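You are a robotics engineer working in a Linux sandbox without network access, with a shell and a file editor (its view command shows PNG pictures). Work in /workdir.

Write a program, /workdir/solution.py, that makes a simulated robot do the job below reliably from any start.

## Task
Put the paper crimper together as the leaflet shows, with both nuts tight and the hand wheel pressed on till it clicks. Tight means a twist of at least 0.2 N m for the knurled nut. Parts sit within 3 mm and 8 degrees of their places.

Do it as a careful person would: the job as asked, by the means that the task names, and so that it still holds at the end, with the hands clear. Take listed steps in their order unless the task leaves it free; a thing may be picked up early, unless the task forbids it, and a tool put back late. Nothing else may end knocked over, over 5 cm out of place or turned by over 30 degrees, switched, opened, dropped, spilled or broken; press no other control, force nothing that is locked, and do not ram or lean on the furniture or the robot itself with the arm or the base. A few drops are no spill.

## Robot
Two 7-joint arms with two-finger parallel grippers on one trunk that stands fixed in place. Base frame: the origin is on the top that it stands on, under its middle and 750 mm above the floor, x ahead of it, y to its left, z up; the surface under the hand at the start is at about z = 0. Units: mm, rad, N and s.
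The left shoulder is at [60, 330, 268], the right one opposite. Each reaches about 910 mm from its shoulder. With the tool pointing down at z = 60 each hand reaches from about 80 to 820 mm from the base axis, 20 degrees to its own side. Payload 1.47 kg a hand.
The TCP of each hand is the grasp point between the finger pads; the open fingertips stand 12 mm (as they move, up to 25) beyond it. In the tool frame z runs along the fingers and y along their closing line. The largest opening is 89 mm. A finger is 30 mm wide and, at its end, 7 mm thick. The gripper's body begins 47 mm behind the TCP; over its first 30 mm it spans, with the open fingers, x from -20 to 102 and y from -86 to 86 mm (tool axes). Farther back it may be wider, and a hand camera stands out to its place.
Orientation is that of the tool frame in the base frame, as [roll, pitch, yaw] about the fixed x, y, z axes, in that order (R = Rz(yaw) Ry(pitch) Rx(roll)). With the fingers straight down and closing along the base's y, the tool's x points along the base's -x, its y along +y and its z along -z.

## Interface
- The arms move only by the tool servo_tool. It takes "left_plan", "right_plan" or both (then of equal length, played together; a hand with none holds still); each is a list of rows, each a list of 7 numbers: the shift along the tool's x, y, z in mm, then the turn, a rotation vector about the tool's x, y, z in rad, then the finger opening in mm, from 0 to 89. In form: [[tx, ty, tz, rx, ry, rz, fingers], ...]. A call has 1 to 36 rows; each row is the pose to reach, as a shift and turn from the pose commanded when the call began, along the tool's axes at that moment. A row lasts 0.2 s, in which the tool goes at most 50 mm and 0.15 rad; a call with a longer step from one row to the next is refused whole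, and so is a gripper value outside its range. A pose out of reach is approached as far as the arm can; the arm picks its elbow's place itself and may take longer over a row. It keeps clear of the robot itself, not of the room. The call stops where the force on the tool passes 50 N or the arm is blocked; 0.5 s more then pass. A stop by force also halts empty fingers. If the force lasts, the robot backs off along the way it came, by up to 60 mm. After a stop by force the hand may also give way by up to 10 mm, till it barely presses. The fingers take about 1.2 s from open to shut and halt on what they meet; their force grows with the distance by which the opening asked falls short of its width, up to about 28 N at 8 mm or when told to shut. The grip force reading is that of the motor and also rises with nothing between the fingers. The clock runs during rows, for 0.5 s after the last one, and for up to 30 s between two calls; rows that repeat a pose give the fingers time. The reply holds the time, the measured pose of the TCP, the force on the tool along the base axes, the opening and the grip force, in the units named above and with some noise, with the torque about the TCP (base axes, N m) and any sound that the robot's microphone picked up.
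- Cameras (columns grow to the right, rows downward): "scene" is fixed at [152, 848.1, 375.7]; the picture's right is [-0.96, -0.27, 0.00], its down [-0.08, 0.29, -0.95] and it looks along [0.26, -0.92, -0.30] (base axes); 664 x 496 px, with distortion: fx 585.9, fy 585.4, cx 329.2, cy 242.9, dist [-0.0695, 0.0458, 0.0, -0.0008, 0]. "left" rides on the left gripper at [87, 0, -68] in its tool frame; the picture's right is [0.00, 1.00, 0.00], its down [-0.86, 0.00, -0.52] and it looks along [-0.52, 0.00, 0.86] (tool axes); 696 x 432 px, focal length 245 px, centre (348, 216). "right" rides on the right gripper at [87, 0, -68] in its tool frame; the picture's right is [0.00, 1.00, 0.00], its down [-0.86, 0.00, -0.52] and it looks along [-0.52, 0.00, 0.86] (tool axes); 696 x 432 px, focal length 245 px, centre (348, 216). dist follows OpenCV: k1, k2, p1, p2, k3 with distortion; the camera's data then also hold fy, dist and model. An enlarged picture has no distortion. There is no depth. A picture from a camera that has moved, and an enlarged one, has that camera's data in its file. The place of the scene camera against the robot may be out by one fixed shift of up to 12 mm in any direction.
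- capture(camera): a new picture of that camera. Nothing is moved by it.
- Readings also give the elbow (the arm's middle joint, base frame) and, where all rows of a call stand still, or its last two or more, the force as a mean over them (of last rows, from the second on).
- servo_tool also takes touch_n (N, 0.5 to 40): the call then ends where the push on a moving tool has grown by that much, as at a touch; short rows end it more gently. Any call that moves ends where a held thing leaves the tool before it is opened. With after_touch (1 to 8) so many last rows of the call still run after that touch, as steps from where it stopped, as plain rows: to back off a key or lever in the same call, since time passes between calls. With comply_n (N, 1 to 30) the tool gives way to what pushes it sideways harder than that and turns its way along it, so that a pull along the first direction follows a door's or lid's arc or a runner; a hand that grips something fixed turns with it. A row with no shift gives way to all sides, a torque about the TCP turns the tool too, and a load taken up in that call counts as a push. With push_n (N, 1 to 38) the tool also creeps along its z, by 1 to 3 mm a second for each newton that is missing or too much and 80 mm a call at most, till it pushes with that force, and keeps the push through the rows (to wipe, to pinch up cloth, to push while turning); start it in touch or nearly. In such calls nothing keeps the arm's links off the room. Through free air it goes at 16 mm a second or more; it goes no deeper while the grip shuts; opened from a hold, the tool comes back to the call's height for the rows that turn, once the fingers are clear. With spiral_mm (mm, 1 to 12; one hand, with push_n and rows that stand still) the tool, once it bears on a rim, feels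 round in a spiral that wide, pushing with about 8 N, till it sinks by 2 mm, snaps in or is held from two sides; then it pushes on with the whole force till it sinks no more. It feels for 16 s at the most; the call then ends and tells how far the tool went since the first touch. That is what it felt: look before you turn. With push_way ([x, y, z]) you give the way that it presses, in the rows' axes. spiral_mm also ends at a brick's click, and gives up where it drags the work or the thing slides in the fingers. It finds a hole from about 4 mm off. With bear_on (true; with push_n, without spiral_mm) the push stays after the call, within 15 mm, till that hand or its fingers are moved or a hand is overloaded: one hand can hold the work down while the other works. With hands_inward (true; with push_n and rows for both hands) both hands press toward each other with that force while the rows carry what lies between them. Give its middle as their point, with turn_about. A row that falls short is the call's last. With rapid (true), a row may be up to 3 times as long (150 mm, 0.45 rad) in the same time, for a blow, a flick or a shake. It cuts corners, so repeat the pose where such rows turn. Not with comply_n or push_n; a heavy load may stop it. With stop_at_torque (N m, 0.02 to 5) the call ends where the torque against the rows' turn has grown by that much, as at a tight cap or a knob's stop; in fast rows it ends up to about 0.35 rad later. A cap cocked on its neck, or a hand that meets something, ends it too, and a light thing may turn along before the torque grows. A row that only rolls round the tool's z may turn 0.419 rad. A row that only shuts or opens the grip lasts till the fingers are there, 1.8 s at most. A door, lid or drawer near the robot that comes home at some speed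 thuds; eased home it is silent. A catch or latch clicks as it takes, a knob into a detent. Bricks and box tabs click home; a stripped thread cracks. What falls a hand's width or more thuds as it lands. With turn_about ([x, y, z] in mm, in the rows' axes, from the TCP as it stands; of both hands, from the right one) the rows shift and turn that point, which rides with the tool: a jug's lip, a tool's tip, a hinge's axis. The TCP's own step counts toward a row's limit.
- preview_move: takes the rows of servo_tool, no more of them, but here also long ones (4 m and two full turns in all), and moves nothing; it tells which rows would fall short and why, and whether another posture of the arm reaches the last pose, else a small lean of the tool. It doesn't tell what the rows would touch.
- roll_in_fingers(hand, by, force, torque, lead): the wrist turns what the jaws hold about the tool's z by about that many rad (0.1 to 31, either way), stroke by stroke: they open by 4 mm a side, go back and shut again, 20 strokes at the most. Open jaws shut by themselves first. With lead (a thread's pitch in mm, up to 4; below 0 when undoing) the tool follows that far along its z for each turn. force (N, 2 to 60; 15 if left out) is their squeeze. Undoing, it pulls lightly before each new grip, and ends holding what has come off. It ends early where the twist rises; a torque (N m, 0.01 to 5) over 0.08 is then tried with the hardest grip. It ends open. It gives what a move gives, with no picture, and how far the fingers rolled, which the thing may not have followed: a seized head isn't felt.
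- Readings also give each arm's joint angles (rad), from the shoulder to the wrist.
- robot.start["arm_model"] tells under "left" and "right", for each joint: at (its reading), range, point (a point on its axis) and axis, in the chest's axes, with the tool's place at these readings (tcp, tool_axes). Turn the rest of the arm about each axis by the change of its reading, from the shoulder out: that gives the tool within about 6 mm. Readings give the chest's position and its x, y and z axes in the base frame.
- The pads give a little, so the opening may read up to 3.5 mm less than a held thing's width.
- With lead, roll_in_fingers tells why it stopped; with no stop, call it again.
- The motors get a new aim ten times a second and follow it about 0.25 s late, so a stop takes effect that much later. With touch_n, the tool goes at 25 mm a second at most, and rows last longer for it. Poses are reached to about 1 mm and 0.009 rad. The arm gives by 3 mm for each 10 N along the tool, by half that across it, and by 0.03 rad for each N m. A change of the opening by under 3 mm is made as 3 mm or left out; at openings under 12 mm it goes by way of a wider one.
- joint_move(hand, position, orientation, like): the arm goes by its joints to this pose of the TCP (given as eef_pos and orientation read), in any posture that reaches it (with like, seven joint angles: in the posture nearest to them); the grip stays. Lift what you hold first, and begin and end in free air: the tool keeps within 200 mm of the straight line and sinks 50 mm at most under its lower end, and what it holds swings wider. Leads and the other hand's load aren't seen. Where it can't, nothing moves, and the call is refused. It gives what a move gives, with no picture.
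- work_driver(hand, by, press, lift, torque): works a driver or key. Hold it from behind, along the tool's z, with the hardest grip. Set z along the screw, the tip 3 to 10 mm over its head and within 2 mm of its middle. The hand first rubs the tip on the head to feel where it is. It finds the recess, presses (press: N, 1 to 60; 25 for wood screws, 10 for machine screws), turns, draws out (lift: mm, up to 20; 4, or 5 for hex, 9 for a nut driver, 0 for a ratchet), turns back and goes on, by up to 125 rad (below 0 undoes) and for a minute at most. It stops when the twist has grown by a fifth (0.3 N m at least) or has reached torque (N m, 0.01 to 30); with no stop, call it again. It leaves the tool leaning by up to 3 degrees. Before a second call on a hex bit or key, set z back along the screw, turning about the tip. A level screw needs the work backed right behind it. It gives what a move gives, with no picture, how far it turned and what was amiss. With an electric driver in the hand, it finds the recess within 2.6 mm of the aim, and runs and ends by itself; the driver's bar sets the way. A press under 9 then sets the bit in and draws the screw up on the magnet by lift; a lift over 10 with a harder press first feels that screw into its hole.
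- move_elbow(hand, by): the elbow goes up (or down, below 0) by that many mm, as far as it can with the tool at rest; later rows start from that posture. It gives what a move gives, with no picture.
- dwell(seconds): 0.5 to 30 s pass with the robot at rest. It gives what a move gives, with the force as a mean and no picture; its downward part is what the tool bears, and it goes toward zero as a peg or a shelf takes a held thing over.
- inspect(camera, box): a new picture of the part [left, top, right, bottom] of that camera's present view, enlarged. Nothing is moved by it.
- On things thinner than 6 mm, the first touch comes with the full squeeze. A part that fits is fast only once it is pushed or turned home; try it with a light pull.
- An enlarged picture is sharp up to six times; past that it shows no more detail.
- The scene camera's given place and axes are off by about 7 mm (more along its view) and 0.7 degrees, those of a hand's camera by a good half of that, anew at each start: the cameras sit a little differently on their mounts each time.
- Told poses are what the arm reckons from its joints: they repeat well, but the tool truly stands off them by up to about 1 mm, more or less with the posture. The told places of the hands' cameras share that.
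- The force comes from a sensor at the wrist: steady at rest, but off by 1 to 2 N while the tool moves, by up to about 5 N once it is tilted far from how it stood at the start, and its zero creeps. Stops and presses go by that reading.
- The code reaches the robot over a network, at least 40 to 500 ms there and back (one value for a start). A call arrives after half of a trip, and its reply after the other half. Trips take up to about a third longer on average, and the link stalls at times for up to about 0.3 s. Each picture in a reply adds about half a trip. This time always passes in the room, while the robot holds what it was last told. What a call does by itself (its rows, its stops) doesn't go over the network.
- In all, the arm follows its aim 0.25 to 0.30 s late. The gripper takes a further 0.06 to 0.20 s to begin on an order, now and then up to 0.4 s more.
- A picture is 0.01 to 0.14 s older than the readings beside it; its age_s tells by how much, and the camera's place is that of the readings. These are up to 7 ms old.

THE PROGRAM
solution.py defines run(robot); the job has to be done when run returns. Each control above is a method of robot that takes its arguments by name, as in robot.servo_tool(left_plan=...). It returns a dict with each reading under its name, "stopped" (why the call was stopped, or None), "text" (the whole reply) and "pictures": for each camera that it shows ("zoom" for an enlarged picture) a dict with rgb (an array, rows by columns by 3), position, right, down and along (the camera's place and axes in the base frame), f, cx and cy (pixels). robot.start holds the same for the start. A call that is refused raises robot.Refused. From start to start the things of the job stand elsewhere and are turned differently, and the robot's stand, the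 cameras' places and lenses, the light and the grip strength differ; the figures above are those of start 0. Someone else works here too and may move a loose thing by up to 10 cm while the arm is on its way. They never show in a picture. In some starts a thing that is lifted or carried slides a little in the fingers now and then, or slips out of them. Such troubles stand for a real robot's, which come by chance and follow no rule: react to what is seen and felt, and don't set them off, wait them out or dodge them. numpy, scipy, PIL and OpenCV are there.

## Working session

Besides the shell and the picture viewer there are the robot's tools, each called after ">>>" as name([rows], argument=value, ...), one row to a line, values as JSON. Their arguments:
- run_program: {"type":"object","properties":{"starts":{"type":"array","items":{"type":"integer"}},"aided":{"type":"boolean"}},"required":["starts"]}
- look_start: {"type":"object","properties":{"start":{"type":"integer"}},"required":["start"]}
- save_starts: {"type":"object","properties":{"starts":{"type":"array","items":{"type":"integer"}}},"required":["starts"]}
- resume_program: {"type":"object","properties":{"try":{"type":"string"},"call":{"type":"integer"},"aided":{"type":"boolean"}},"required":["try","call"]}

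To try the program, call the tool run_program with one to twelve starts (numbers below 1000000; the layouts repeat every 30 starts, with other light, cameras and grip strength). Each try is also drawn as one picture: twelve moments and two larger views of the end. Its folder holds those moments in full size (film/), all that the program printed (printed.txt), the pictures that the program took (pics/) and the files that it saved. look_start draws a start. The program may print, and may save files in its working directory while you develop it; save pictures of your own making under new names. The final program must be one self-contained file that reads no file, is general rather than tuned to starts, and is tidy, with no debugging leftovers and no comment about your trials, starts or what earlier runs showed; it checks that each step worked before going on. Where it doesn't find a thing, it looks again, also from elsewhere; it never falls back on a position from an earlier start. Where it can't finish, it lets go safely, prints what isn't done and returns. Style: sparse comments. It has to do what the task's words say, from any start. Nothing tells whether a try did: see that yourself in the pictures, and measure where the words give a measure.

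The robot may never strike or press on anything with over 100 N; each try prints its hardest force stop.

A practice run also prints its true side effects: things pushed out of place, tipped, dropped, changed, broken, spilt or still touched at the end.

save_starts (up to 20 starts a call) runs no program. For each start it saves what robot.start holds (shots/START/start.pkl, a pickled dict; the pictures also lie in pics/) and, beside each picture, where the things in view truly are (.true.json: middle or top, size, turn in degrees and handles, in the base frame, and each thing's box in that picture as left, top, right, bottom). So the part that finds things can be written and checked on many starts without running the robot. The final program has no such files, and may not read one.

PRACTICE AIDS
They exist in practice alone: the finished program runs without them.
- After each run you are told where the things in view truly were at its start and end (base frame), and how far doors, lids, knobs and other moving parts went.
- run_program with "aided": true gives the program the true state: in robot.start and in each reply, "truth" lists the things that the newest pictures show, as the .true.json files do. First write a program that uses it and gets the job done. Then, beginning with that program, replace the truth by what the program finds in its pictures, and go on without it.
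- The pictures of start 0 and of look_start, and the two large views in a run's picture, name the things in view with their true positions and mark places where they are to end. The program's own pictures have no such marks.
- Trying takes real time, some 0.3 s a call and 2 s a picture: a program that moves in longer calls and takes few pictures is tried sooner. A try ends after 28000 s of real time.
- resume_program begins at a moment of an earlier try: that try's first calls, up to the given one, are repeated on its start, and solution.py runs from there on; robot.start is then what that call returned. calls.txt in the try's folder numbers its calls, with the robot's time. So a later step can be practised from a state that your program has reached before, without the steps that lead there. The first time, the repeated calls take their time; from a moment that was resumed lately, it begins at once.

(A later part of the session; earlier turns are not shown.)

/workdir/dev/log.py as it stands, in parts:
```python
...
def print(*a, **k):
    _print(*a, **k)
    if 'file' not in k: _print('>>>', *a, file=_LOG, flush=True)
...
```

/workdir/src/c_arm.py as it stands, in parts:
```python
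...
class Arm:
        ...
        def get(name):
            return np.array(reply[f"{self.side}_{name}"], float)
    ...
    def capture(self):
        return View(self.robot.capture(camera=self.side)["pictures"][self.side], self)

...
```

```bash
cd /workdir && cut -c1-220 runs/027_start70/log.txt | sed -n 1,200p
```

```text
#46 69s survey [260.2 -26.3   0.1][ 0. -0. 84.] [array([ 1.7,  3.5, -2.1]), array([-2.1,  0.5,  8.2])] {'bea': [[298, -226], [380, -308]], 'pre': [[378, -206], [360, -334], [234, -446]], 'dri': [[184, 326], [496, -370], 
#46 69s end 1
#55 79s locate bearing block [ 298. -226.] -> [ 298.  -225.9   21.3][ 0. -0. 86.] up [ 0. -0.  1.] 0.75 3
#55 79s plan right c2.4 w20 g13 15>15 seat
#63 98s picked ov 0.96 0.81 op 19.6 held [-0.   0.   0.1] F [-0.9  0.2 -1. ]
#63 98s insert
#65 100s   load 0.90 [-0.5  0.1 -1.3][0.1 0.  0.4]
#66 100s   frame 0.63 [-0.5 -1.   0.2][-0.2 -0.1  0. ]
#69 105s   load 0.90 [-0. -0. -0.][0.2 0.  0.1]
#70 105s   frame 0.64 [0.1 0.2 0. ][-0.1  0.   0.2]
#72 112s   release [49.9 -0.1 53.9][-0.  0.  0.] F [-0.8  0.2 -0.7] lean 15
#77 121s   frame 0.68 [ 0.1  0.6 -0.5][ 0.2  0.1 -0.2]
#78 121s SEATED bearing block ov 0.48 0.83 [-0.1 -0.3 -0.4][0.1 0.1 0. ]
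#87 129s locate bearing block [ 380. -308.] -> [ 381.2 -308.8   12.3][77. 55. 55.] up [-0.  1. -0.] 0.72 3
#87 129s plan right c1.7 w26 g13 0>0 [ 396. -108.   13.]
#95 148s picked ov 0.94 0.72 op 26.0 held [ 0.1  0.  -0.1] F [-0.1  0.  -0.9]
#95 148s set_down
#97 152s   load 0.77 [-0.1  0.1 -0.7][-0.1  0.4  0.2]
#99 158s   release [ -66.9 -143.9   13.5][ 37. 105. 105.] F [ 0.   0.  -0.4] lean 0
#111 171s locate bearing block [ 396. -108.] -> [ 396.5 -107.9   12.2][85. 36. 36.] up [0. 1. 0.] 0.70 3
#111 171s plan right c3.2 w20 g13 30>60 seat
#119 189s picked ov 0.96 0.82 op 19.6 held [0.2 0.  0.2] F [-0.9  0.2 -0.5]
#119 189s insert
#121 194s   load 0.81 [-0.4 -0.3 -1.4][-0.1  0.6 -0.2]
#122 194s   frame 0.72 [ 0.8 -1.7  0.1][-0.3  0.   0.1]
#125 198s   load 0.83 [ 0.3  0.1 -0.2][-0.3  0.  -0.4]
#126 198s   frame 0.75 [ 0.3  0.9 -0.6][0.1 0.  0.1]
#128 207s   release [-49.9   0.3  28. ][   0.    0. -180.] F [-3.3  1.9  2.9] lean 59
#133 216s   frame 0.53 [-0.8  0.7  0.6][ 0.2 -0.1 -0.2]
#134 216s SEATED bearing block ov 0.49 0.82 [-0.1 -0.3  0.3][ 0.1 -0.1 -0.1]
#144 232s locate drive roller [184. 326.] -> [186.2 325.5  22.6][ 70.  69. -70.] up [-1.  0. -0.] 0.69 3
#144 232s locate top roller [276. 328.] -> [276.5 324.1  22.1][ 70.  69. -70.] up [-1.  0.  0.] 0.52 3
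#144 232s plan left c3.5 w29 g13 25>5 seat
#152 250s picked ov 0.83 0.61 op 28.8 held [ 0.   0.  -0.7] F [-0.8 -0.4 -0.8]
#152 250s insert
#154 253s   load 0.67 [ 0.6 -0.1 -1.1][-0.1  0.8  0. ]
#155 253s   frame 0.69 [ 0.8 -0.9 -0.3][-0.1 -0.1  0.4]
#158 258s   load 0.69 [ 0.1 -0.  -0.3][-0.1  0.2  0. ]
#159 258s   frame 0.67 [0.2 0.2 0.1][-0.1  0.1  0.1]
#161 265s     ! servo_tool {'stopped': 'stopped in row 25 (left hand): the force on the tool changed by as much as was asked; the ', 'stopped in row 25 (left hand)': 'the force on the tool changed by as much as was asked
#162 266s   release [-0.3  0.9 50.2][24. 88. 24.] F [-0.5  0.3 -1.2] lean 5
#167 274s   frame 0.68 [0.2 0.7 0.1][ 0.2 -0.1  0. ]
#168 274s SEATED drive roller ov 0.84 0.68 [-0.2 -0.3 -1. ][-0.  -0.1 -0.3]
#177 284s locate top roller [276. 328.] -> [276.3 324.1  22.6][ 70.  69. -70.] up [-1.  0.  0.] 0.62 3
#177 284s plan left c1.2 w29 g13 10>0 seat
#185 302s picked ov 0.73 0.55 op 28.8 held [ 0.2  0.  -0.1] F [-0.4 -0.2 -1.2]
#185 302s insert
#187 305s   load 0.68 [ 0.7 -0.1 -2.5][0.1 0.6 0. ]
#188 305s   frame 0.69 [-0.3 -0.7 -0.2][-0.1  0.  -0.1]
#191 310s   load 0.69 [ 0.4  0.  -0.7][-0.1  0.5  0. ]
#192 310s   frame 0.67 [-0.2  0.1  0.1][-0.1  0.1  0. ]
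#194 316s     ! servo_tool {'stopped': 'stopped in row 20 (left hand): the force on the tool changed by as much as was asked; the ', 'stopped in row 20 (left hand)': 'the force on the tool changed by as much as was asked
#196 317s   load 0.73 [ 0.2 -0.   0. ][-0.  -0.1 -0.1]
#197 317s   frame 0.63 [ 0.2 -0.1  0.4][-0.1  0.  -0. ]
#199 321s   release [-0.4  1.  78.3][ 8. 90.  8.] F [-0.4 -0.2  1.6] lean 1
#204 329s   frame 0.60 [ 0.3  0.2 -0. ][ 0.2 -0.1 -0.1]
#205 329s SEATED top roller ov 0.9 0.78 [ 0.6 -0.3 -0.8][-0.   0.2  0.3]
#215 339s locate pressure block [ 378. -206.] -> [ 377.7 -205.9   16.1][ 17.  21. 101.] up [-0.   0.4  0.9] 0.78 3
#215 339s plan right c1.4 w20 g13 23>1 seat
#223 356s picked ov 0.79 0.73 op 19.6 held [-0.3  0.   0.4] F [-1.   0.6  0. ]
#223 356s insert
#225 358s   load 0.86 [-0.7  0.1 -1. ][0.1 0.6 0.3]
#226 358s   frame 0.70 [-0.7  0.6  0.2][ 0.2 -0.  -0.4]
#229 363s   load 0.83 [ 0.1  0.  -0.1][0.2 0.2 0.2]
#230 363s   frame 0.69 [-0.5 -0.   0.4][-0.   0.1  0. ]
#232 368s   release [-50.    0.3  97.7][-0. -0. -0.] F [0.1 0.5 0.1] lean 1
#237 376s   frame 0.57 [ 0.4  0.  -0.3][-0.2 -0.2  0. ]
#238 376s SEATED pressure block ov 0.96 0.77 [-0.1  0.1 -0.3][-0.4 -0.3 -0. ]
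#247 385s locate pressure block [ 360. -334.] -> [ 358.5 -333.1   21.3][-0.  0. 52.] up [-0.  0.  1.] 0.67 3
#247 385s plan right c1.3 w20 g13 0>0 seat
#255 403s picked ov 0.95 0.76 op 19.6 held [ 0.2  0.  -0.1] F [ 0.1  0.7 -0.4]
#255 403s insert
#257 405s   load 0.83 [ 0.5  0.1 -0.7][-0.   0.9  0.5]
#258 405s   frame 0.74 [-1.1  0.5  0.2][0.2 0.1 0. ]
#261 409s   load 0.79 [ 0.1 -0.  -0.1][0.1 0.4 0.2]
#262 409s   frame 0.73 [0.3 0.  0.1][-0.   0.1 -0.1]
#264 415s   release [49.9  0.1 98.4][-0. -0.  0.] F [ 0.4  0.7 -0.1] lean 1
#269 423s   frame 0.57 [ 0.3 -0.  -0.6][-0.1 -0.3  0. ]
#270 423s SEATED pressure block ov 0.98 0.79 [-0.1 -0.   0. ][-0.7 -0.2 -0.2]
#279 432s locate bridge plate [ 186. -204.] -> [ 182.8 -207.1    8.2][ -0.   0. 142.] up [-0.  0.  1.] 0.64 3
#279 432s plan left c1.2 w14 g13 0>0 seat
#281 439s     REFUSED joint_move it found no way there; nothing moved [182.7744187498675, -207.13019105175408, 219.18327271753688]
#281 439s pick FAILED joint_move was refused: it found no way there; nothing moved 
>>> bridge plate: joint_move was refused: it found no way there; nothing moved
#291 448s locate bridge plate [ 186. -204.] -> [ 182.8 -207.2    7.9][ -0.   0. 142.] up [-0.  0.  1.] 0.60 3
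#291 448s plan left c1.3 w14 g13 0>0 seat
#293 454s     REFUSED joint_move it found no way there; nothing moved [182.78507942583687, -207.24226455675608, 219.183277419439]
#293 454s pick FAILED joint_move was refused: it found no way there; nothing moved 
>>> bridge plate: joint_move was refused: it found no way there; nothing moved
#303 464s locate bridge plate [ 186. -204.] -> [ 183.  -207.1    8.6][  0.   0. 142.] up [0. 0. 1.] 0.58 3
#303 464s plan left c1.6 w32 g13 0>0 seat
#305 470s     REFUSED joint_move it found no way there; nothing moved [182.9719669948988, -207.1023136391139, 219.18327398395303]
#305 470s pick FAILED joint_move was refused: it found no way there; nothing moved 
>>> bridge plate: joint_move was refused: it found no way there; nothing moved
#315 479s locate bridge plate [ 186. -204.] -> [ 182.9 -207.3    8.1][ -0.   0. 142.] up [-0.  0.  1.] 0.60 3
#315 479s plan right c1.7 w32 g13 30>30 seat
#323 499s picked ov 0.96 0.66 op 31.9 held [-0.1  0.   0.3] F [-1.1  1.  -5.3]
#323 499s insert
#324 499s     REFUSED joint_move it found no way there; nothing moved [266.31056962474133, -26.442159531053473, 235.54444985569552]
#324 499s insert FAILED joint_move was refused: it found no way there; nothing moved 
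>>> bridge plate: joint_move was refused: it found no way there; nothing moved
#324 499s set_down
#327 506s   release [-204.5   14.8    9.3][ 0. -0. 66.] F [-0.9  1.  -5. ] lean 30
#339 519s locate bridge plate [ 224. -228.] -> [ 224.7 -228.3    8.2][  0.  -0. 150.] up [ 0. -0.  1.] 0.71 3
#339 519s plan right c1.5 w14 g13 30>30 seat
#347 536s picked ov 0.98 0.75 op 14.1 held [-0.1  0.   0.1] F [-1.4  0.6 -4.4]
#347 536s insert
#348 536s     REFUSED joint_move it found no way there; nothing moved [260.73479524208074, -12.865897934632294, 236.8985197088953]
#348 536s insert FAILED joint_move was refused: it found no way there; nothing moved 
>>> bridge plate: joint_move was refused: it found no way there; nothing moved
#348 536s set_down
#351 543s   release [-206.5   12.8    8.9][-0.  0. 81.] F [-1.8  0.8 -4.2] lean 30
#363 559s locate bridge plate [ 226. -230.] -> [ 226.1 -229.9    8.8][ -0.   0. 165.] up [-0. -0.  1.] 0.70 3
#363 559s plan right c1.3 w14 g13 23>23 seat
#371 576s picked ov 0.98 0.87 op 14.1 held [-0.1  0.  -0.1] F [-1.3  0.5 -4.6]
#371 576s insert
#372 576s     REFUSED joint_move it found no way there; nothing moved [260.44362373999655, -16.66951712143193, 236.26362053517877]
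#372 576s insert FAILED joint_move was refused: it found no way there; nothing moved 
>>> bridge plate: joint_move was refused: it found no way there; nothing moved
#372 576s set_down
#375 583s   release [-206.8   13.3    9.1][ 0. -0. 96.] F [-1.4  0.6 -4.5] lean 23
#387 599s locate bridge plate [ 226. -230.] -> [ 225.6 -230.4    8.4][  0.   0. 180.] up [0. 0. 1.] 0.64 3
#387 599s plan right c1.1 w14 g13 23>23 seat
#395 617s picked ov 0.93 0.77 op 14.1 held [ 0.5  0.  -0.3] F [-1.3  0.9 -4.8]
#395 617s insert
#396 617s     REFUSED joint_move it found no way there; nothing moved [260.36665731787565, -17.24745833047506, 236.28679681166193]
#396 617s insert FAILED joint_move was refused: it found no way there; nothing moved 
>>> bridge plate: joint_move was refused: it found no way there; nothing moved
#396 617s set_down
#399 623s   release [-206.8   13.1    9.8][ 0. -0. 96.] F [-1.2  0.8 -4.7] lean 22
#411 636s locate bridge plate [ 226. -230.] -> [ 226.  -230.1    8.1][ -0.   0. 179.] up [-0.  0.  1.] 0.73 3
#411 636s plan right c1.1 w14 g13 23>23 seat
#419 654s picked ov 0.93 0.74 op 14.1 held [0.4 0.  0.1] F [-1.4  0.9 -4.9]
#419 654s insert
#420 654s     REFUSED joint_move it found no way there; nothing moved [260.33101106606887, -16.737799139977582, 236.6220466982137]
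#420 654s insert FAILED joint_move was refused: it found no way there; nothing moved 
>>> bridge plate: joint_move was refused: it found no way there; nothing moved
#420 654s set_down
#423 660s   release [-207.    12.7    9.9][ 0. -0. 96.] F [-1.4  0.8 -4.7] lean 23
#435 674s locate bridge plate [ 226. -230.] -> [ 226.3 -230.6    8.4][ -0.   0. 180.] up [-0.  0.  1.] 0.73 3
#435 674s plan right c1.1 w14 g13 23>23 seat
#443 692s picked ov 0.93 0.78 op 14.1 held [0.2 0.  0.3] F [-1.   0.8 -4.9]
#443 692s insert
#444 692s     REFUSED joint_move it found no way there; nothing moved [260.4973974056731, -16.736212908272762, 236.76239489686228]
#444 692s insert FAILED joint_move was refused: it found no way there; nothing moved 
>>> bridge plate: joint_move was refused: it found no way there; nothing moved
#444 692s set_down
#447 698s   release [-206.9   12.6    9.6][ 0. -0. 96.] F [-1.2  0.9 -4.7] lean 22
#459 711s locate bridge plate [ 226. -230.] -> [ 226.3 -230.7    8.4][ -0.   0. 180.] up [-0.  0.  1.] 0.74 3
#459 711s plan right c1.1 w14 g13 23>23 seat
#467 729s picked ov 0.93 0.77 op 14.1 held [0.2 0.  0.1] F [-1.   1.  -4.7]
#467 729s insert
#468 729s     REFUSED joint_move it found no way there; nothing moved [260.5325387547622, -16.760629624627168, 236.50846569094443]
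#468 729s insert FAILED joint_move was refused: it found no way there; nothing moved 
>>> bridge plate: joint_move was refused: it found no way there; nothing moved
>>> Stopped: the bridge plate could not be fitted. Not fitted: bridge plate, nut, nut, hand wheel
#468 729s set_down
#471 735s   release [-206.8   13.1    9.5][ 0. -0. 96.] F [-0.8  1.1 -4.6] lean 23
#475 744s real 1096 cpu 52
```

```bash
cd /workdir && cut -c1-330 runs/027_start64/log.txt | sed -e "s/{'stopped': 'stopped in row \([0-9]*\).*}/row \1/" | sed -n 1,50p; ls runs/027_start64 | tr '\n' ' '
```

```text
#46 71s survey [314.5  27.9  -0.3][  0.  -0. 103.] [array([ 0.6,  0.1, -8.4]), array([-0.4,  2.3, -0.3])] {'bea': [[184, -248], [380, -274]], 'pre': [[344, -314], [294, -218], [220, -446]], 'dri': [[200, 328], [506, -568], [500, -380], [330, -526]], 'top': [[290, 344]], 'bri': [[342, -146]], 'nut': [[344, -398], [268, -424], [20
#46 71s end 1
#55 85s locate bearing block [ 184. -248.] -> [ 183.1 -246.6   21.1][  0.  -0. 112.] up [ 0. -0.  1.] 0.78 3
#55 85s plan right c3.4 w20 g13 30>30 seat
#63 103s picked ov 0.81 0.69 op 19.7 held [0.2 0.  0.5] F [ 0.2  0.4 -1. ]
#63 103s insert
#65 106s   load 0.87 [-5.   0.2  1.9][  0.  -11.3   0.1]
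#66 106s   frame 0.66 [-0.  -0.4  0.1][-0.1  0.1 -0. ]
#69 110s   load 0.90 [-0.9 -0.   1.1][-0.   0.3  0.1]
#70 110s   frame 0.73 [-0.1  0.2 -0. ][-0.   0.1 -0.1]
#72 115s     ! servo_tool row 10 [319.1  79.6 141.7] F [ 0.8  0.  -0.2] op 19.7
#74 117s   load 0.87 [-0.7 -0.1  0.7][ 0.   0.  -0.1]
#75 117s   frame 0.73 [ 0.1 -0.2 -0.1][-0. -0. -0.]
#77 121s     ! servo_tool row 8 [318.9  80.1 141.8] F [0.7 0.5 0.2] op 19.7
#80 126s     ! servo_tool row 7 [318.1  80.6 141.8] F [0.3 0.2 0. ] op 19.7
#83 130s     ! servo_tool row 8 [318.5  79.  142. ] F [0.  0.4 0.5] op 19.7
#86 135s     ! servo_tool row 8 [318.1  80.3 142. ] F [0.3 0.5 0.3] op 19.7
#89 140s     ! servo_tool row 8 [319.2  80.5 141.7] F [ 0.3  0.3 -0.2] op 19.7
#92 144s     ! servo_tool row 8 [318.   81.3 142.1] F [0.7 0.5 0. ] op 19.7
#95 149s     ! servo_tool row 8 [320.3  79.8 141.5] F [0.2 0.6 0.4] op 19.7
#98 154s     ! servo_tool row 7 [319.8  80.6 141.5] F [0.4 0.1 0.5] op 19.7
#101 158s     ! servo_tool row 7 [318.5  79.  142. ] F [0.4 0.2 0.4] op 19.7
#104 163s     ! servo_tool row 7 [318.2  81.  142. ] F [-0.2  0.4  0.4] op 19.7
#107 168s     ! servo_tool row 8 [319.5  79.5 141.7] F [0.4 0.3 0.2] op 19.7
#110 172s     ! servo_tool row 7 [318.2  79.8 142.1] F [0.3 0.7 0.3] op 19.7
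#113 177s     ! servo_tool row 8 [320.5  80.3 141.4] F [ 1.4  0.9 -0.5] op 19.7
#115 179s insert FAILED it does not go in 0.73
>>> bearing block: it does not go in
#116 181s set_down
#117 181s     REFUSED joint_move it found no way there; nothing moved [254.7844063420088, -293.56134715431455, 235.15987205266623]
#117 181s set_down FAILED joint_move was refused: it found no way there; nothing moved 
>>> bearing block: joint_move was refused: it found no way there; nothing moved
#117 181s set_down
#118 181s     REFUSED joint_move it found no way there; nothing moved [254.7844063420088, -293.56134715431455, 235.15987205266623]
#118 181s set_down FAILED joint_move was refused: it found no way there; nothing moved 
>>> bearing block: joint_move was refused: it found no way there; nothing moved
#118 181s set_down
#119 181s     REFUSED joint_move it found no way there; nothing moved [254.7844063420088, -293.56134715431455, 235.15987205266623]
#119 181s set_down FAILED joint_move was refused: it found no way there; nothing moved 
>>> bearing block: joint_move was refused: it found no way there; nothing moved
#119 181s set_down
#120 181s     REFUSED joint_move it found no way there; nothing moved [254.7844063420088, -293.56134715431455, 235.15987205266623]
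#120 181s set_down FAILED joint_move was refused: it found no way there; nothing moved 
>>> bearing block: joint_move was refused: it found no way there; nothing moved
#120 181s set_down
#121 181s     REFUSED joint_move it found no way there; nothing moved [254.7844063420088, -293.56134715431455, 235.15987205266623]
#121 181s set_down FAILED joint_move was refused: it found no way there; nothing moved 
>>> bearing block: joint_move was refused: it found no way there; nothing moved
#121 181s set_down
#122 181s     REFUSED joint_move it found no way there; nothing moved [254.7844063420088, -293.56134715431455, 235.15987205266623]
calls.txt film film.png log.txt pics printed.txt solution.py v0046_survey.png v0055_locate.jpg v0063_pick.jpg v0065_load.jpg v0066_frame.jpg v0069_load.jpg v0070_frame.jpg v0074_load.jpg v0075_frame.jpg v0115_insert_fail.jpg 
```

```bash
cd /workdir && grep '!' runs/027_start64/log.txt | sed -e "s/{'stopped': 'stopped in row \([0-9]*\).*}/row \1/" | head -20; for s in 60 62 63 67; do echo == $s; grep -B3 -A2 REFUSED runs/027_start$s/log.txt | cut -c1-170 | head -42; done
```

```text
#72 115s     ! servo_tool row 10 [319.1  79.6 141.7] F [ 0.8  0.  -0.2] op 19.7
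#77 121s     ! servo_tool row 8 [318.9  80.1 141.8] F [0.7 0.5 0.2] op 19.7
#80 126s     ! servo_tool row 7 [318.1  80.6 141.8] F [0.3 0.2 0. ] op 19.7
#83 130s     ! servo_tool row 8 [318.5  79.  142. ] F [0.  0.4 0.5] op 19.7
#86 135s     ! servo_tool row 8 [318.1  80.3 142. ] F [0.3 0.5 0.3] op 19.7
#89 140s     ! servo_tool row 8 [319.2  80.5 141.7] F [ 0.3  0.3 -0.2] op 19.7
#92 144s     ! servo_tool row 8 [318.   81.3 142.1] F [0.7 0.5 0. ] op 19.7
#95 149s     ! servo_tool row 8 [320.3  79.8 141.5] F [0.2 0.6 0.4] op 19.7
#98 154s     ! servo_tool row 7 [319.8  80.6 141.5] F [0.4 0.1 0.5] op 19.7
#101 158s     ! servo_tool row 7 [318.5  79.  142. ] F [0.4 0.2 0.4] op 19.7
#104 163s     ! servo_tool row 7 [318.2  81.  142. ] F [-0.2  0.4  0.4] op 19.7
#107 168s     ! servo_tool row 8 [319.5  79.5 141.7] F [0.4 0.3 0.2] op 19.7
#110 172s     ! servo_tool row 7 [318.2  79.8 142.1] F [0.3 0.7 0.3] op 19.7
#113 177s     ! servo_tool row 8 [320.5  80.3 141.4] F [ 1.4  0.9 -0.5] op 19.7
== 60
#222 368s plan right c2.1 w26 g13 45>45 [ 320. -326.   22.]
#230 390s picked ov 0.93 0.83 op 26.0 held [-0.  0. -0.] F [-0.6 -0.3 -0.2]
#230 390s set_down
#231 390s     REFUSED joint_move it found no way there; nothing moved [326.7776758856747, -337.87417204235766, 228.18547992863984]
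#231 390s set_down FAILED joint_move was refused: it found no way there; nothing moved 
>>> pressure block: joint_move was refused: it found no way there; nothing moved
--
#278 468s plan right c1.9 w32 g13 30>30 seat
#286 486s picked ov 0.98 0.83 op 32.0 held [-0.1  0.   0.3] F [-0.4 -0.2 -5.2]
#286 486s insert
#287 486s     REFUSED joint_move it found no way there; nothing moved [258.0623274602528, -27.252683003251477, 235.39190228340578]
#287 486s insert FAILED joint_move was refused: it found no way there; nothing moved 
>>> bridge plate: joint_move was refused: it found no way there; nothing moved
== 62
#185 340s plan right c1.9 w20 g13 15>15 seat
#193 361s picked ov 0.95 0.79 op 19.5 held [0.1 0.  0.1] F [-0.7  0.1 -0.4]
#193 361s insert
#194 361s     REFUSED joint_move it found no way there; nothing moved [222.90808433991555, 48.60593497704869, 231.40438330453952]
#194 361s insert FAILED joint_move was refused: it found no way there; nothing moved 
>>> pressure block: joint_move was refused: it found no way there; nothing moved
--
#264 488s SEATED pressure block ov 0.96 0.84 [ 0.   0.2 -0.7][-0.6  0.   0.1]
#273 500s locate bridge plate [ 192. -224.] -> [ 189.2 -227.4    7.5][ -0.   0. 160.] up [-0.  0.  1.] 0.69 3
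#273 500s plan left c1.6 w14 g13 0>0 seat
#275 507s     REFUSED joint_move it found no way there; nothing moved [189.19000166459463, -227.35468285819854, 219.18327353846797]
#275 507s pick FAILED joint_move was refused: it found no way there; nothing moved 
>>> bridge plate: joint_move was refused: it found no way there; nothing moved
#285 519s locate bridge plate [ 192. -224.] -> [ 189.4 -227.3    7.8][ -0.  -0. 160.] up [-0. -0.  1.] 0.77 3
#285 519s plan left c1.6 w14 g13 0>0 seat
#287 526s     REFUSED joint_move it found no way there; nothing moved [189.3789872137272, -227.3414679814308, 219.18328046413788]
#287 526s pick FAILED joint_move was refused: it found no way there; nothing moved 
>>> bridge plate: joint_move was refused: it found no way there; nothing moved
--
#297 538s plan right c1.7 w32 g13 30>30 seat
#305 561s picked ov 0.97 0.84 op 32.0 held [ 0.   0.  -0.1] F [-0.9  0.  -4.8]
#305 561s insert
#306 561s     REFUSED joint_move it found no way there; nothing moved [231.76427574692278, -1.5830838556138354, 234.8931189452096]
#306 561s insert FAILED joint_move was refused: it found no way there; nothing moved 
>>> bridge plate: joint_move was refused: it found no way there; nothing moved
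--
#353 644s plan right c2.0 w26 g13 37>37 seat
#361 667s picked ov 0.37 0.67 op 26.4 held [-0.6  0.   0.2] F [-1.2  0.  -0.7]
#361 667s insert
#362 667s     REFUSED joint_move it found no way there; nothing moved [253.772517210171, -48.72527673066008, 227.3240738096419]
#362 667s insert FAILED joint_move was refused: it found no way there; nothing moved 
>>> nut: joint_move was refused: it found no way there; nothing moved
--
#453 873s plan right c2.4 w26 g13 45>45 seat
#461 898s picked ov 0.8 0.63 op 26.9 held [0.2 0.  0. ] F [-1.1  0.7 -0.3]
#461 898s insert
#462 898s     REFUSED joint_move it found no way there; nothing moved [255.8801100370193, -46.33794601678467, 226.8044108290177]
#462 898s insert FAILED joint_move was refused: it found no way there; nothing moved 
>>> nut: joint_move was refused: it found no way there; nothing moved
== 63
#191 333s plan right c3.1 w20 g13 23>22 seat
#199 352s picked ov 0.95 0.77 op 19.6 held [ 0.9  0.  -0.1] F [ 0.9 -0.8  0.4]
#199 352s insert
#200 352s     REFUSED joint_move it found no way there; nothing moved [297.91112966074013, -34.62861097724529, 231.62421268577248]
#200 352s insert FAILED joint_move was refused: it found no way there; nothing moved 
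>>> pressure block: joint_move was refused: it found no way there; nothing moved
--
#584 1117s insert FAILED it did not click 
>>> hand wheel: it did not click
#585 1119s set_down
#586 1119s     REFUSED joint_move it found no way there; nothing moved [311.9793271920462, -164.38649982095703, 224.38962163085483]
#586 1119s set_down FAILED joint_move was refused: it found no way there; nothing moved 
>>> hand wheel: joint_move was refused: it found no way there; nothing moved
#586 1119s set_down
#587 1119s     REFUSED joint_move it found no way there; nothing moved [311.9793271920462, -164.38649982095703, 224.38962163085483]
#587 1119s set_down FAILED joint_move was refused: it found no way there; nothing moved 
>>> hand wheel: joint_move was refused: it found no way there; nothing moved
#587 1119s set_down
#588 1119s     REFUSED joint_move it found no way there; nothing moved [311.9793271920462, -164.38649982095703, 224.38962163085483]
#588 1119s set_down FAILED joint_move was refused: it found no way there; nothing moved 
>>> hand wheel: joint_move was refused: it found no way there; nothing moved
#588 1119s set_down
#589 1119s     REFUSED joint_move it found no way there; nothing moved [311.9793271920462, -164.38649982095703, 224.38962163085483]
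#589 1119s set_down FAILED joint_move was refused: it found no way there; nothing moved 
>>> hand wheel: joint_move was refused: it found no way there; nothing moved
#589 1119s set_down
#590 1119s     REFUSED joint_move it found no way there; nothing moved [311.9793271920462, -164.38649982095703, 224.38962163085483]
#590 1119s set_down FAILED joint_move was refused: it found no way there; nothing moved 
>>> hand wheel: joint_move was refused: it found no way there; nothing moved
#590 1119s set_down
#591 1119s     REFUSED joint_move it found no way there; nothing moved [311.9793271920462, -164.38649982095703, 224.38962163085483]
#591 1119s set_down FAILED joint_move was refused: it found no way there; nothing moved 
>>> hand wheel: joint_move was refused: it found no way there; nothing moved
#591 1119s set_down
#592 1119s     REFUSED joint_move it found no way there; nothing moved [311.9793271920462, -164.38649982095703, 224.38962163085483]
#592 1119s set_down FAILED joint_move was refused: it found no way there; nothing moved 
>>> hand wheel: joint_move was refused: it found no way there; nothing moved
#592 1119s set_down
#593 1119s     REFUSED joint_move it found no way there; nothing moved [311.9793271920462, -164.38649982095703, 224.38962163085483]
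#593 1119s set_down FAILED joint_move was refused: it found no way there; nothing moved 
>>> hand wheel: joint_move was refused: it found no way there; nothing moved
#593 1119s set_down
== 67
#389 686s insert
#391 690s   load 0.78 [-0.6 -0.2 -1.3][-0.1 -1.  -0.1]
#392 690s   frame 0.87 [-0.4 -0.  -0.9][-0.3 -0.3  0. ]
#393 690s     REFUSED joint_move it found no way there; nothing moved [282.20450534442625, 78.78166666114575, 220.42116897838545]
#393 690s insert FAILED joint_move was refused: it found no way there; nothing moved 0.87
>>> nut: joint_move was refused: it found no way there; nothing moved
--
#408 714s plan right c2.5 w26 g13 52>38 seat
#416 733s picked ov 0.81 0.64 op 26.4 held [ 0.   0.  -0.2] F [ 0.2 -2.  -0.1]
#416 733s insert
#417 733s     REFUSED joint_move it found no way there; nothing moved [276.4070691825253, 62.922760230336955, 223.7221850107162]
#417 733s insert FAILED joint_move was refused: it found no way there; nothing moved 
>>> nut: joint_move was refused: it found no way there; nothing moved
--
#432 755s plan right c2.6 w26 g13 53>38 seat
#440 773s picked ov 0.8 0.60 op 26.1 held [0.4 0.  0.2] F [ 0.3 -1.8  0.2]
#440 773s insert
#441 773s     REFUSED joint_move it found no way there; nothing moved [276.45276716961104, 62.97344778974903, 223.67610678391924]
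#441 773s insert FAILED joint_move was refused: it found no way there; nothing moved 
>>> nut: joint_move was refused: it found no way there; nothing moved
--
#456 796s plan right c2.5 w26 g13 53>38 seat
#464 814s picked ov 0.8 0.58 op 26.1 held [ 0.1  0.  -0.3] F [ 0.2 -1.7  0.2]
#464 814s insert
#465 814s     REFUSED joint_move it found no way there; nothing moved [276.4889034203559, 62.953763880228216, 223.64326613969246]
#465 814s insert FAILED joint_move was refused: it found no way there; nothing moved 
>>> nut: joint_move was refused: it found no way there; nothing moved
```

```bash
cd /workdir && python -c "
import cv2,numpy as np
d='runs/027_start64/'
a=[cv2.imread(d+f) for f in ('v0063_pick.jpg','v0065_load.jpg','v0074_load.jpg','v0075_frame.jpg')]
cv2.imwrite('tmp_a.png',np.vstack([np.hstack(a[:2]),np.hstack(a[2:])]))"; ls runs/027_start64/film; sed -n 70,76p runs/027_start64/calls.txt; cat runs/027_start64/printed.txt | tail -5
```

```text
00_0s.png
01_14s.png
02_36s.png
03_48s.png
04_60s.png
05_85s.png
06_97s.png
07_117s.png
08_130s.png
09_146s.png
10_172s.png
11_191s.png
70 111.3 s inspect
71 112.5 s servo_tool
72 115.3 s servo_tool
73 116.6 s servo_tool
74 116.8 s inspect
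75 117.3 s inspect
76 118.5 s servo_tool
bearing block: joint_move was refused: it found no way there; nothing moved
bearing block: joint_move was refused: it found no way there; nothing moved
Stopped: the bearing block could not be fitted. Not fitted: bearing block, bearing block, drive roller, top roller, pressure block, pressure block, bridge plate, nut, nut, hand wheel
joint_move was refused: it found no way there; nothing moved
joint_move was refused: it found no way there; nothing moved
```

View /workdir/tmp_a.png

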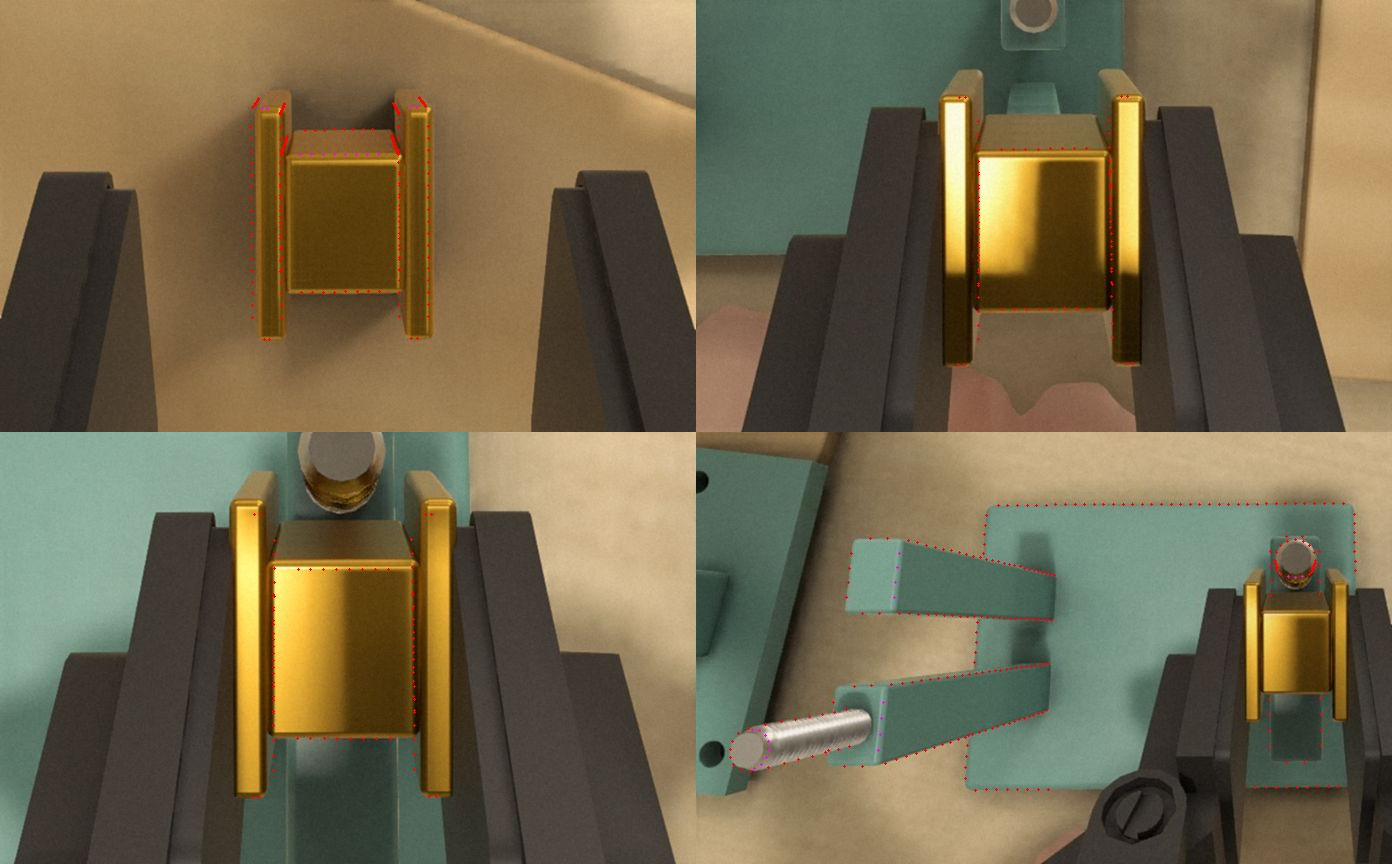

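```bash
cd /workdir && cut -c1-400 runs/027_start60/log.txt | sed -e "s/{'stopped': 'stopped in row \([0-9]*\).*}/row \1/" | cut -c1-200 | sed -n '/^#31[0-9]/,$p' | head -70; echo; cut -c1-400 runs/027_start63/log.txt | sed -e "s/{'stopped': 'stopped in row \([0-9]*\).*}/row \1/" | cut -c1-200 | sed -n '/^#55[0-9]/,/^#586/p'
```

```text
#310 525s picked ov 0.97 0.81 op 14.0 held [ 0.3  0.  -0.1] F [-0.5 -0.5 -5.1]
#310 525s insert
#312 529s   load 0.82 [ 0.2 -0.7 -0.1][-0.1  0.1 -0.6]
#313 529s   frame 0.72 [-0.2  0.8  0.4][-0.1  0.1  0.1]
#316 534s   load 0.82 [ 0.1 -0.  -0. ][-0.1  0.1  0. ]
#317 534s   frame 0.72 [-0.1 -0.  -0. ][ 0.  -0.1 -0. ]
#319 540s   release [  0.4  -0.5 112.1][-0.  0.  0.] F [-0.6 -0.1 -4.9] lean 0
#324 547s   frame 0.53 [0.3 0.1 0.3][0.  0.2 0. ]
#325 547s SEATED bridge plate ov 0.97 0.75 [ 0.4 -0.6 -0.4][ 0.3 -0.1  0. ]
#334 556s locate nut [ 328. -228.] -> [ 326.7 -225.9   18.4][ -0.   0. 135.] up [-0.  0.  1.] 0.66 3
#334 556s plan right c1.0 w26 g13 8>7 seat
#342 579s picked ov 0.6 0.63 op 26.4 held [ 0.2  0.  -0.1] F [-0.7 -0.4 -0.5]
#342 579s insert
#344 580s   load 0.70 [ 0.4 -0.7 -0.7][-0.3  0.1 -0.1]
#345 580s   frame 0.67 [ 0.8 -1.5 -0.2][-0.2 -0.   0. ]
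#348 585s   load 0.76 [ 0.3 -0.  -0.2][-0.3  0.4 -0.1]
#349 585s   frame 0.69 [-0.1 -0.   0.2][-0.   0.   0.1]
#351 590s   release [ 50.1  17.2 139.1][ -0.   0. 135.] F [-0.6 -0.2 -0.6] lean 7
#354 596s tighten
#358 602s   frame 0.56 [-1.   0.6  0.1][ 0.1 -0.  -0.1]
#392 685s     ! servo_tool row 5 [305.6  -9.2 153.3] F [-1.2 -0.9  0.2] op 26.0
#395 727s     ! roll_in_fingers {'stopped': 'the twist at the wrist rose to the torque asked for', 'fingers rolled': 6.493, 'strokes': 5} [306.1  -9.3 151.9] F [-0.2 -0.9 -0.1] op 40.4
#395 727s   release None F [-0.2 -0.9 -0.1] lean 0
#400 734s   frame 0.72 [-0.4 -0.5 -0.1][ 0.1  0.1 -0. ]
#401 734s SEATED nut ov 0.68 0.65 [ 0.2  0.  -0.2][-0.1  0.1  0. ]
#410 744s locate nut [ 416. -292.] -> [ 418.4 -299.4    9.2][ -6. 180.   0.] up [-0.  0. -1.] 0.45 3
#410 744s plan right c2.5 w26 g13 0>0 [ 320.  -230.    18.5]
#418 765s     ! servo_tool row 7 [ 417.4 -300.3  156.5] F [-0.5 -0.7 -0.3] op 0.0
#419 766s pick FAILED it slipped out of the fingers 0.58
>>> nut: it slipped out of the fingers
#442 803s survey FAILED the frame was not found 0.12
>>> nut: the frame was not found
#463 835s survey FAILED the frame was not found 0.11
>>> nut: the frame was not found
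#484 868s survey FAILED the frame was not found 0.11
>>> nut: the frame was not found
#505 900s survey FAILED the frame was not found 0.12
>>> nut: the frame was not found
#526 932s survey FAILED the frame was not found 0.12
>>> nut: the frame was not found
#547 965s survey FAILED the frame was not found 0.11
>>> nut: the frame was not found
#568 997s survey FAILED the frame was not found 0.11
>>> nut: the frame was not found
#589 1030s survey FAILED the frame was not found 0.12
>>> nut: the frame was not found
#610 1062s survey FAILED the frame was not found 0.11
>>> nut: the frame was not found
>>> Stopped: the nut could not be fitted. Not fitted: nut, hand wheel
#611 1067s real 1466 cpu 54

#559 1063s locate hand wheel [350. 224.] -> [349.4 220.7  24.4][  0.   0. -25.] up [-0. -0.  1.] 0.64 3
#559 1063s plan left c2.7 w45 g13 60>33 seat
#567 1087s picked ov 0.94 0.89 op 44.5 held [-0.1  0.   0.1] F [ 0.7 -0.2 -1.2]
#567 1087s insert
#569 1092s   load 0.84 [ 0.5 -0.4 -0.2][ 0.4  0.1 -0.6]
#570 1092s   frame 0.74 [ 1.8  1.6 -0.8][ 0.1 -0.3  0.1]
#572 1096s   frame 0.64 [ 0.4 -2.1  0.5][0.1 0.  0.2]
#573 1096s   stub 0.65 [-80.8   0.2  47.8]
#575 1099s   load 0.85 [ 0.  0. -0.][ 0.1 -0.  -0.2]
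#577 1105s   press
#584 1117s   press FAILED it did not click 
#584 1117s insert FAILED it did not click 
>>> hand wheel: it did not click
#585 1119s set_down
#586 1119s     REFUSED joint_move it found no way there; nothing moved [311.9793271920462, -164.38649982095703, 224.38962163085483]
```

```bash
cd /workdir && grep -h ' load ' runs/02[567]*/log.txt | awk '{print}' | python -c "
import sys,re
import numpy as np
for l in sys.stdin:
    v=[float(x) for x in re.findall(r'-?\d+\.\d*',l.split('load')[1])]
    if abs(v[1])>2 or abs(v[3])>3 or abs(v[5])>3 or v[0]<0.5: print(l.strip())
"; ls runs/027_start63 | tail -12
```

```text
#460 861s   load 0.81 [-2.2 -0.1  6.8][ 0.  11.5  0. ]
#65 106s   load 0.87 [-5.   0.2  1.9][  0.  -11.3   0.1]
#97 153s   load 0.80 [-4.3  0.3  6.1][ 0.3 -8.1  0.5]
#227 369s   load 0.98 [ 0.2 -0.2  2.4][ 0.1  3.2 -0.1]
#610 1130s   load 0.92 [ 3.5 -0.   1.6][ 0.1 -1.5 -0.3]
v0469_load.jpg
v0470_frame.jpg
v0506_frame.jpg
v0548_frame.jpg
v0549_seated.jpg
v0559_locate.jpg
v0567_pick.jpg
v0569_load.jpg
v0570_frame.jpg
v0572_frame.jpg
v0573_stub.jpg
v0575_load.jpg
```

```bash
cd /workdir && python -c "
import cv2,numpy as np
d='runs/027_start63/'
a=[cv2.imread(d+f) for f in ('v0572_frame.jpg','v0573_stub.jpg','v0575_load.jpg','v0569_load.jpg')]
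cv2.imwrite('tmp_a.png',np.vstack([np.hstack(a[:2]),np.hstack(a[2:])]))"; ls runs/027_start63/film runs/027_start60/film; grep -l '#460 861s   load\|#97 153s   load\|#227 369s   load\|#610 1130s   load' runs/02[567]*/log.txt; ls runs/027_start60 | tail -20
```

```text
runs/027_start60/film:
00_0s.png
01_41s.png
02_82s.png
03_126s.png
04_183s.png
05_267s.png
06_335s.png
07_465s.png
08_641s.png
09_808s.png
10_951s.png
11_1067s.png

runs/027_start63/film:
00_0s.png
01_48s.png
02_92s.png
03_136s.png
04_196s.png
05_281s.png
06_352s.png
07_491s.png
08_678s.png
09_836s.png
10_978s.png
11_1128s.png
runs/027_start63/log.txt
runs/027_start67/log.txt
v0334_locate.jpg
v0342_pick.jpg
v0344_load.jpg
v0345_frame.jpg
v0348_load.jpg
v0349_frame.jpg
v0358_frame.jpg
v0400_frame.jpg
v0401_seated.jpg
v0410_locate.jpg
v0419_pick_fail.jpg
v0442_survey_fail.jpg
v0463_survey_fail.jpg
v0484_survey_fail.jpg
v0505_survey_fail.jpg
v0526_survey_fail.jpg
v0547_survey_fail.jpg
v0568_survey_fail.jpg
v0589_survey_fail.jpg
v0610_survey_fail.jpg
```

View /workdir/tmp_a.png

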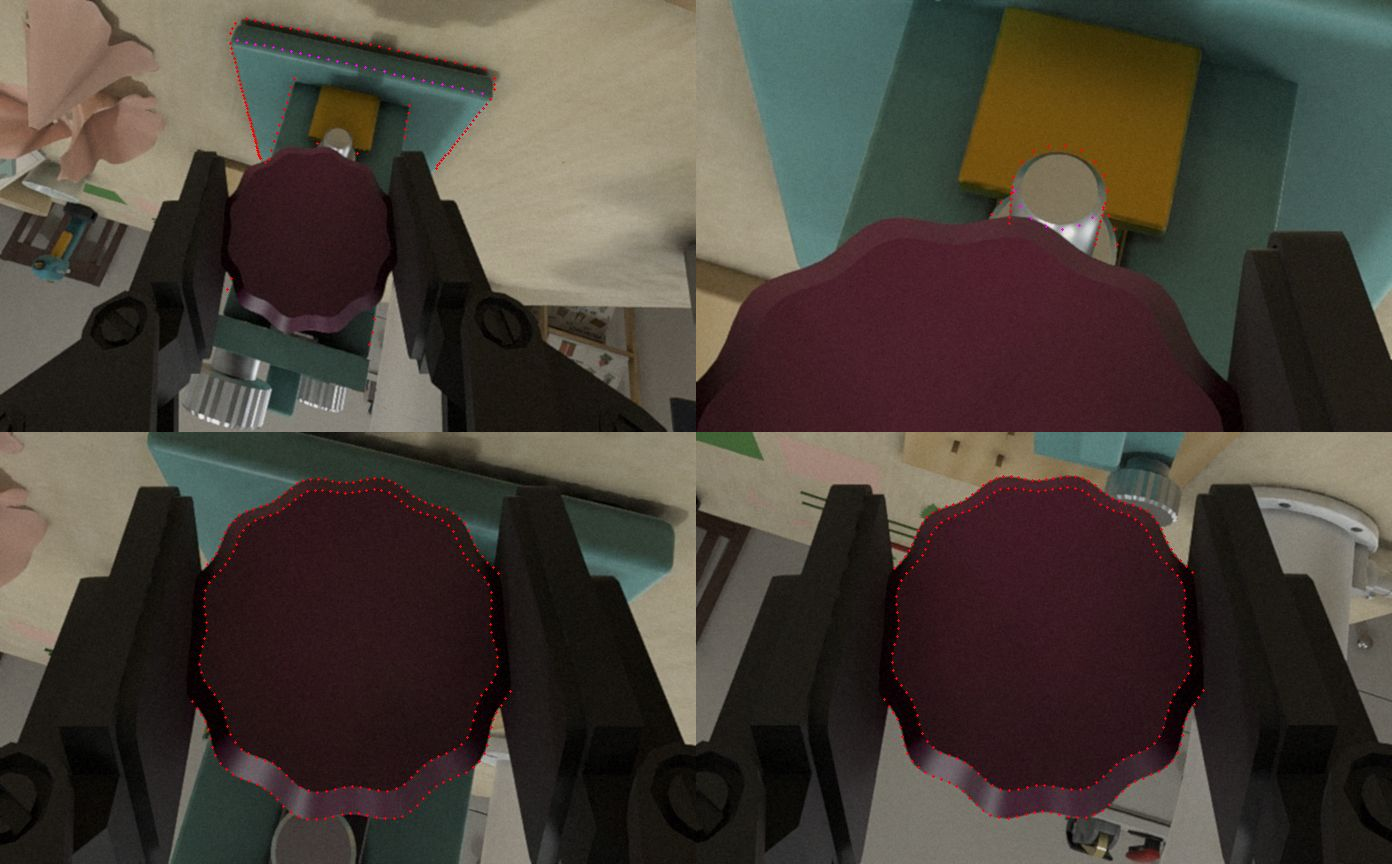

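View /workdir/runs/027_start63/film.png

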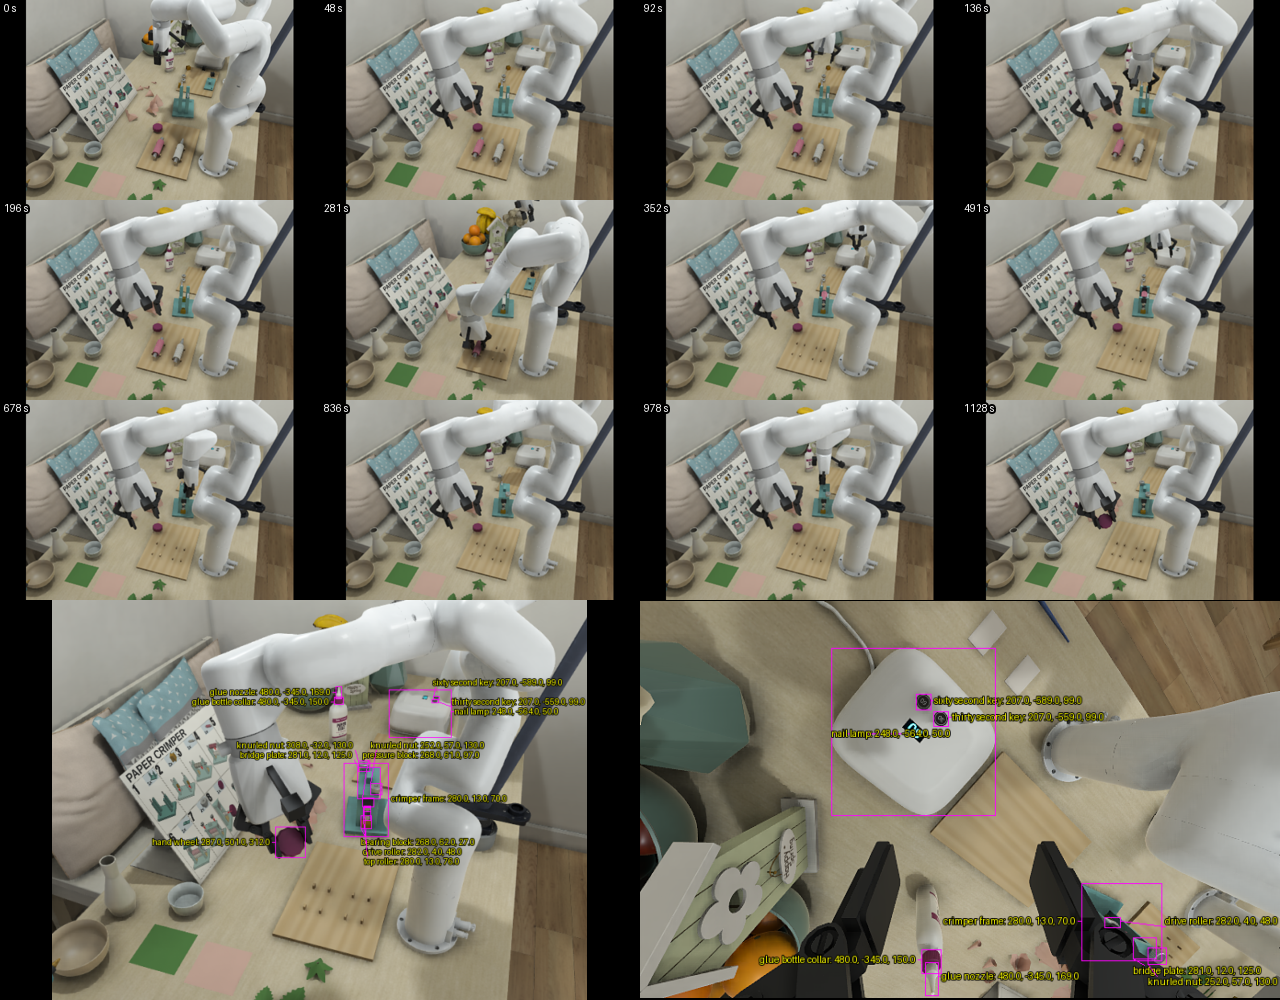

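```bash
cd /workdir && sed -n 574,586p runs/027_start63/calls.txt; cat > solution.py <<'E'
import numpy as np
from scipy.spatial.transform import Rotation
from PIL import Image
np.set_printoptions(precision=2, suppress=True)
def run(robot):
    r = robot.start
    R = Rotation.from_euler('xyz', r['left_orientation']).as_matrix()
    way = np.array([-0.228, 0.974, 0]); p0 = np.array(r['left_eef_pos'])
    print(r['text'][:900]); print('way in tool', R.T @ way)
    for k in range(13):
        d = R.T @ way * 2
        r = robot.servo_tool(left_plan=[[*map(float, d), 0, 0, 0, 0]] * 3)
        F = np.array(r['left_ft_force'])
        print(2 * k + 2, (np.array(r['left_eef_pos']) - p0) @ way, F, round(-F @ way, 1), np.array(r['left_torque']), r['left_opening'], r['left_grip_force'], r.get('heard'), r['stopped'])
        if k % 3 == 0 or r.get('heard'): robot.capture(camera='left')
        if r.get('heard') or -F @ way > 30: break
E
```

```text
574 1099.6 s inspect
575 1101.5 s servo_tool
576 1104.9 s servo_tool
577 1107.0 s servo_tool
578 1108.4 s servo_tool
579 1109.7 s servo_tool
580 1111.1 s servo_tool
581 1112.6 s servo_tool
582 1114.0 s servo_tool
583 1116.8 s servo_tool
584 1118.9 s servo_tool
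585 1128.1 s joint_move
```

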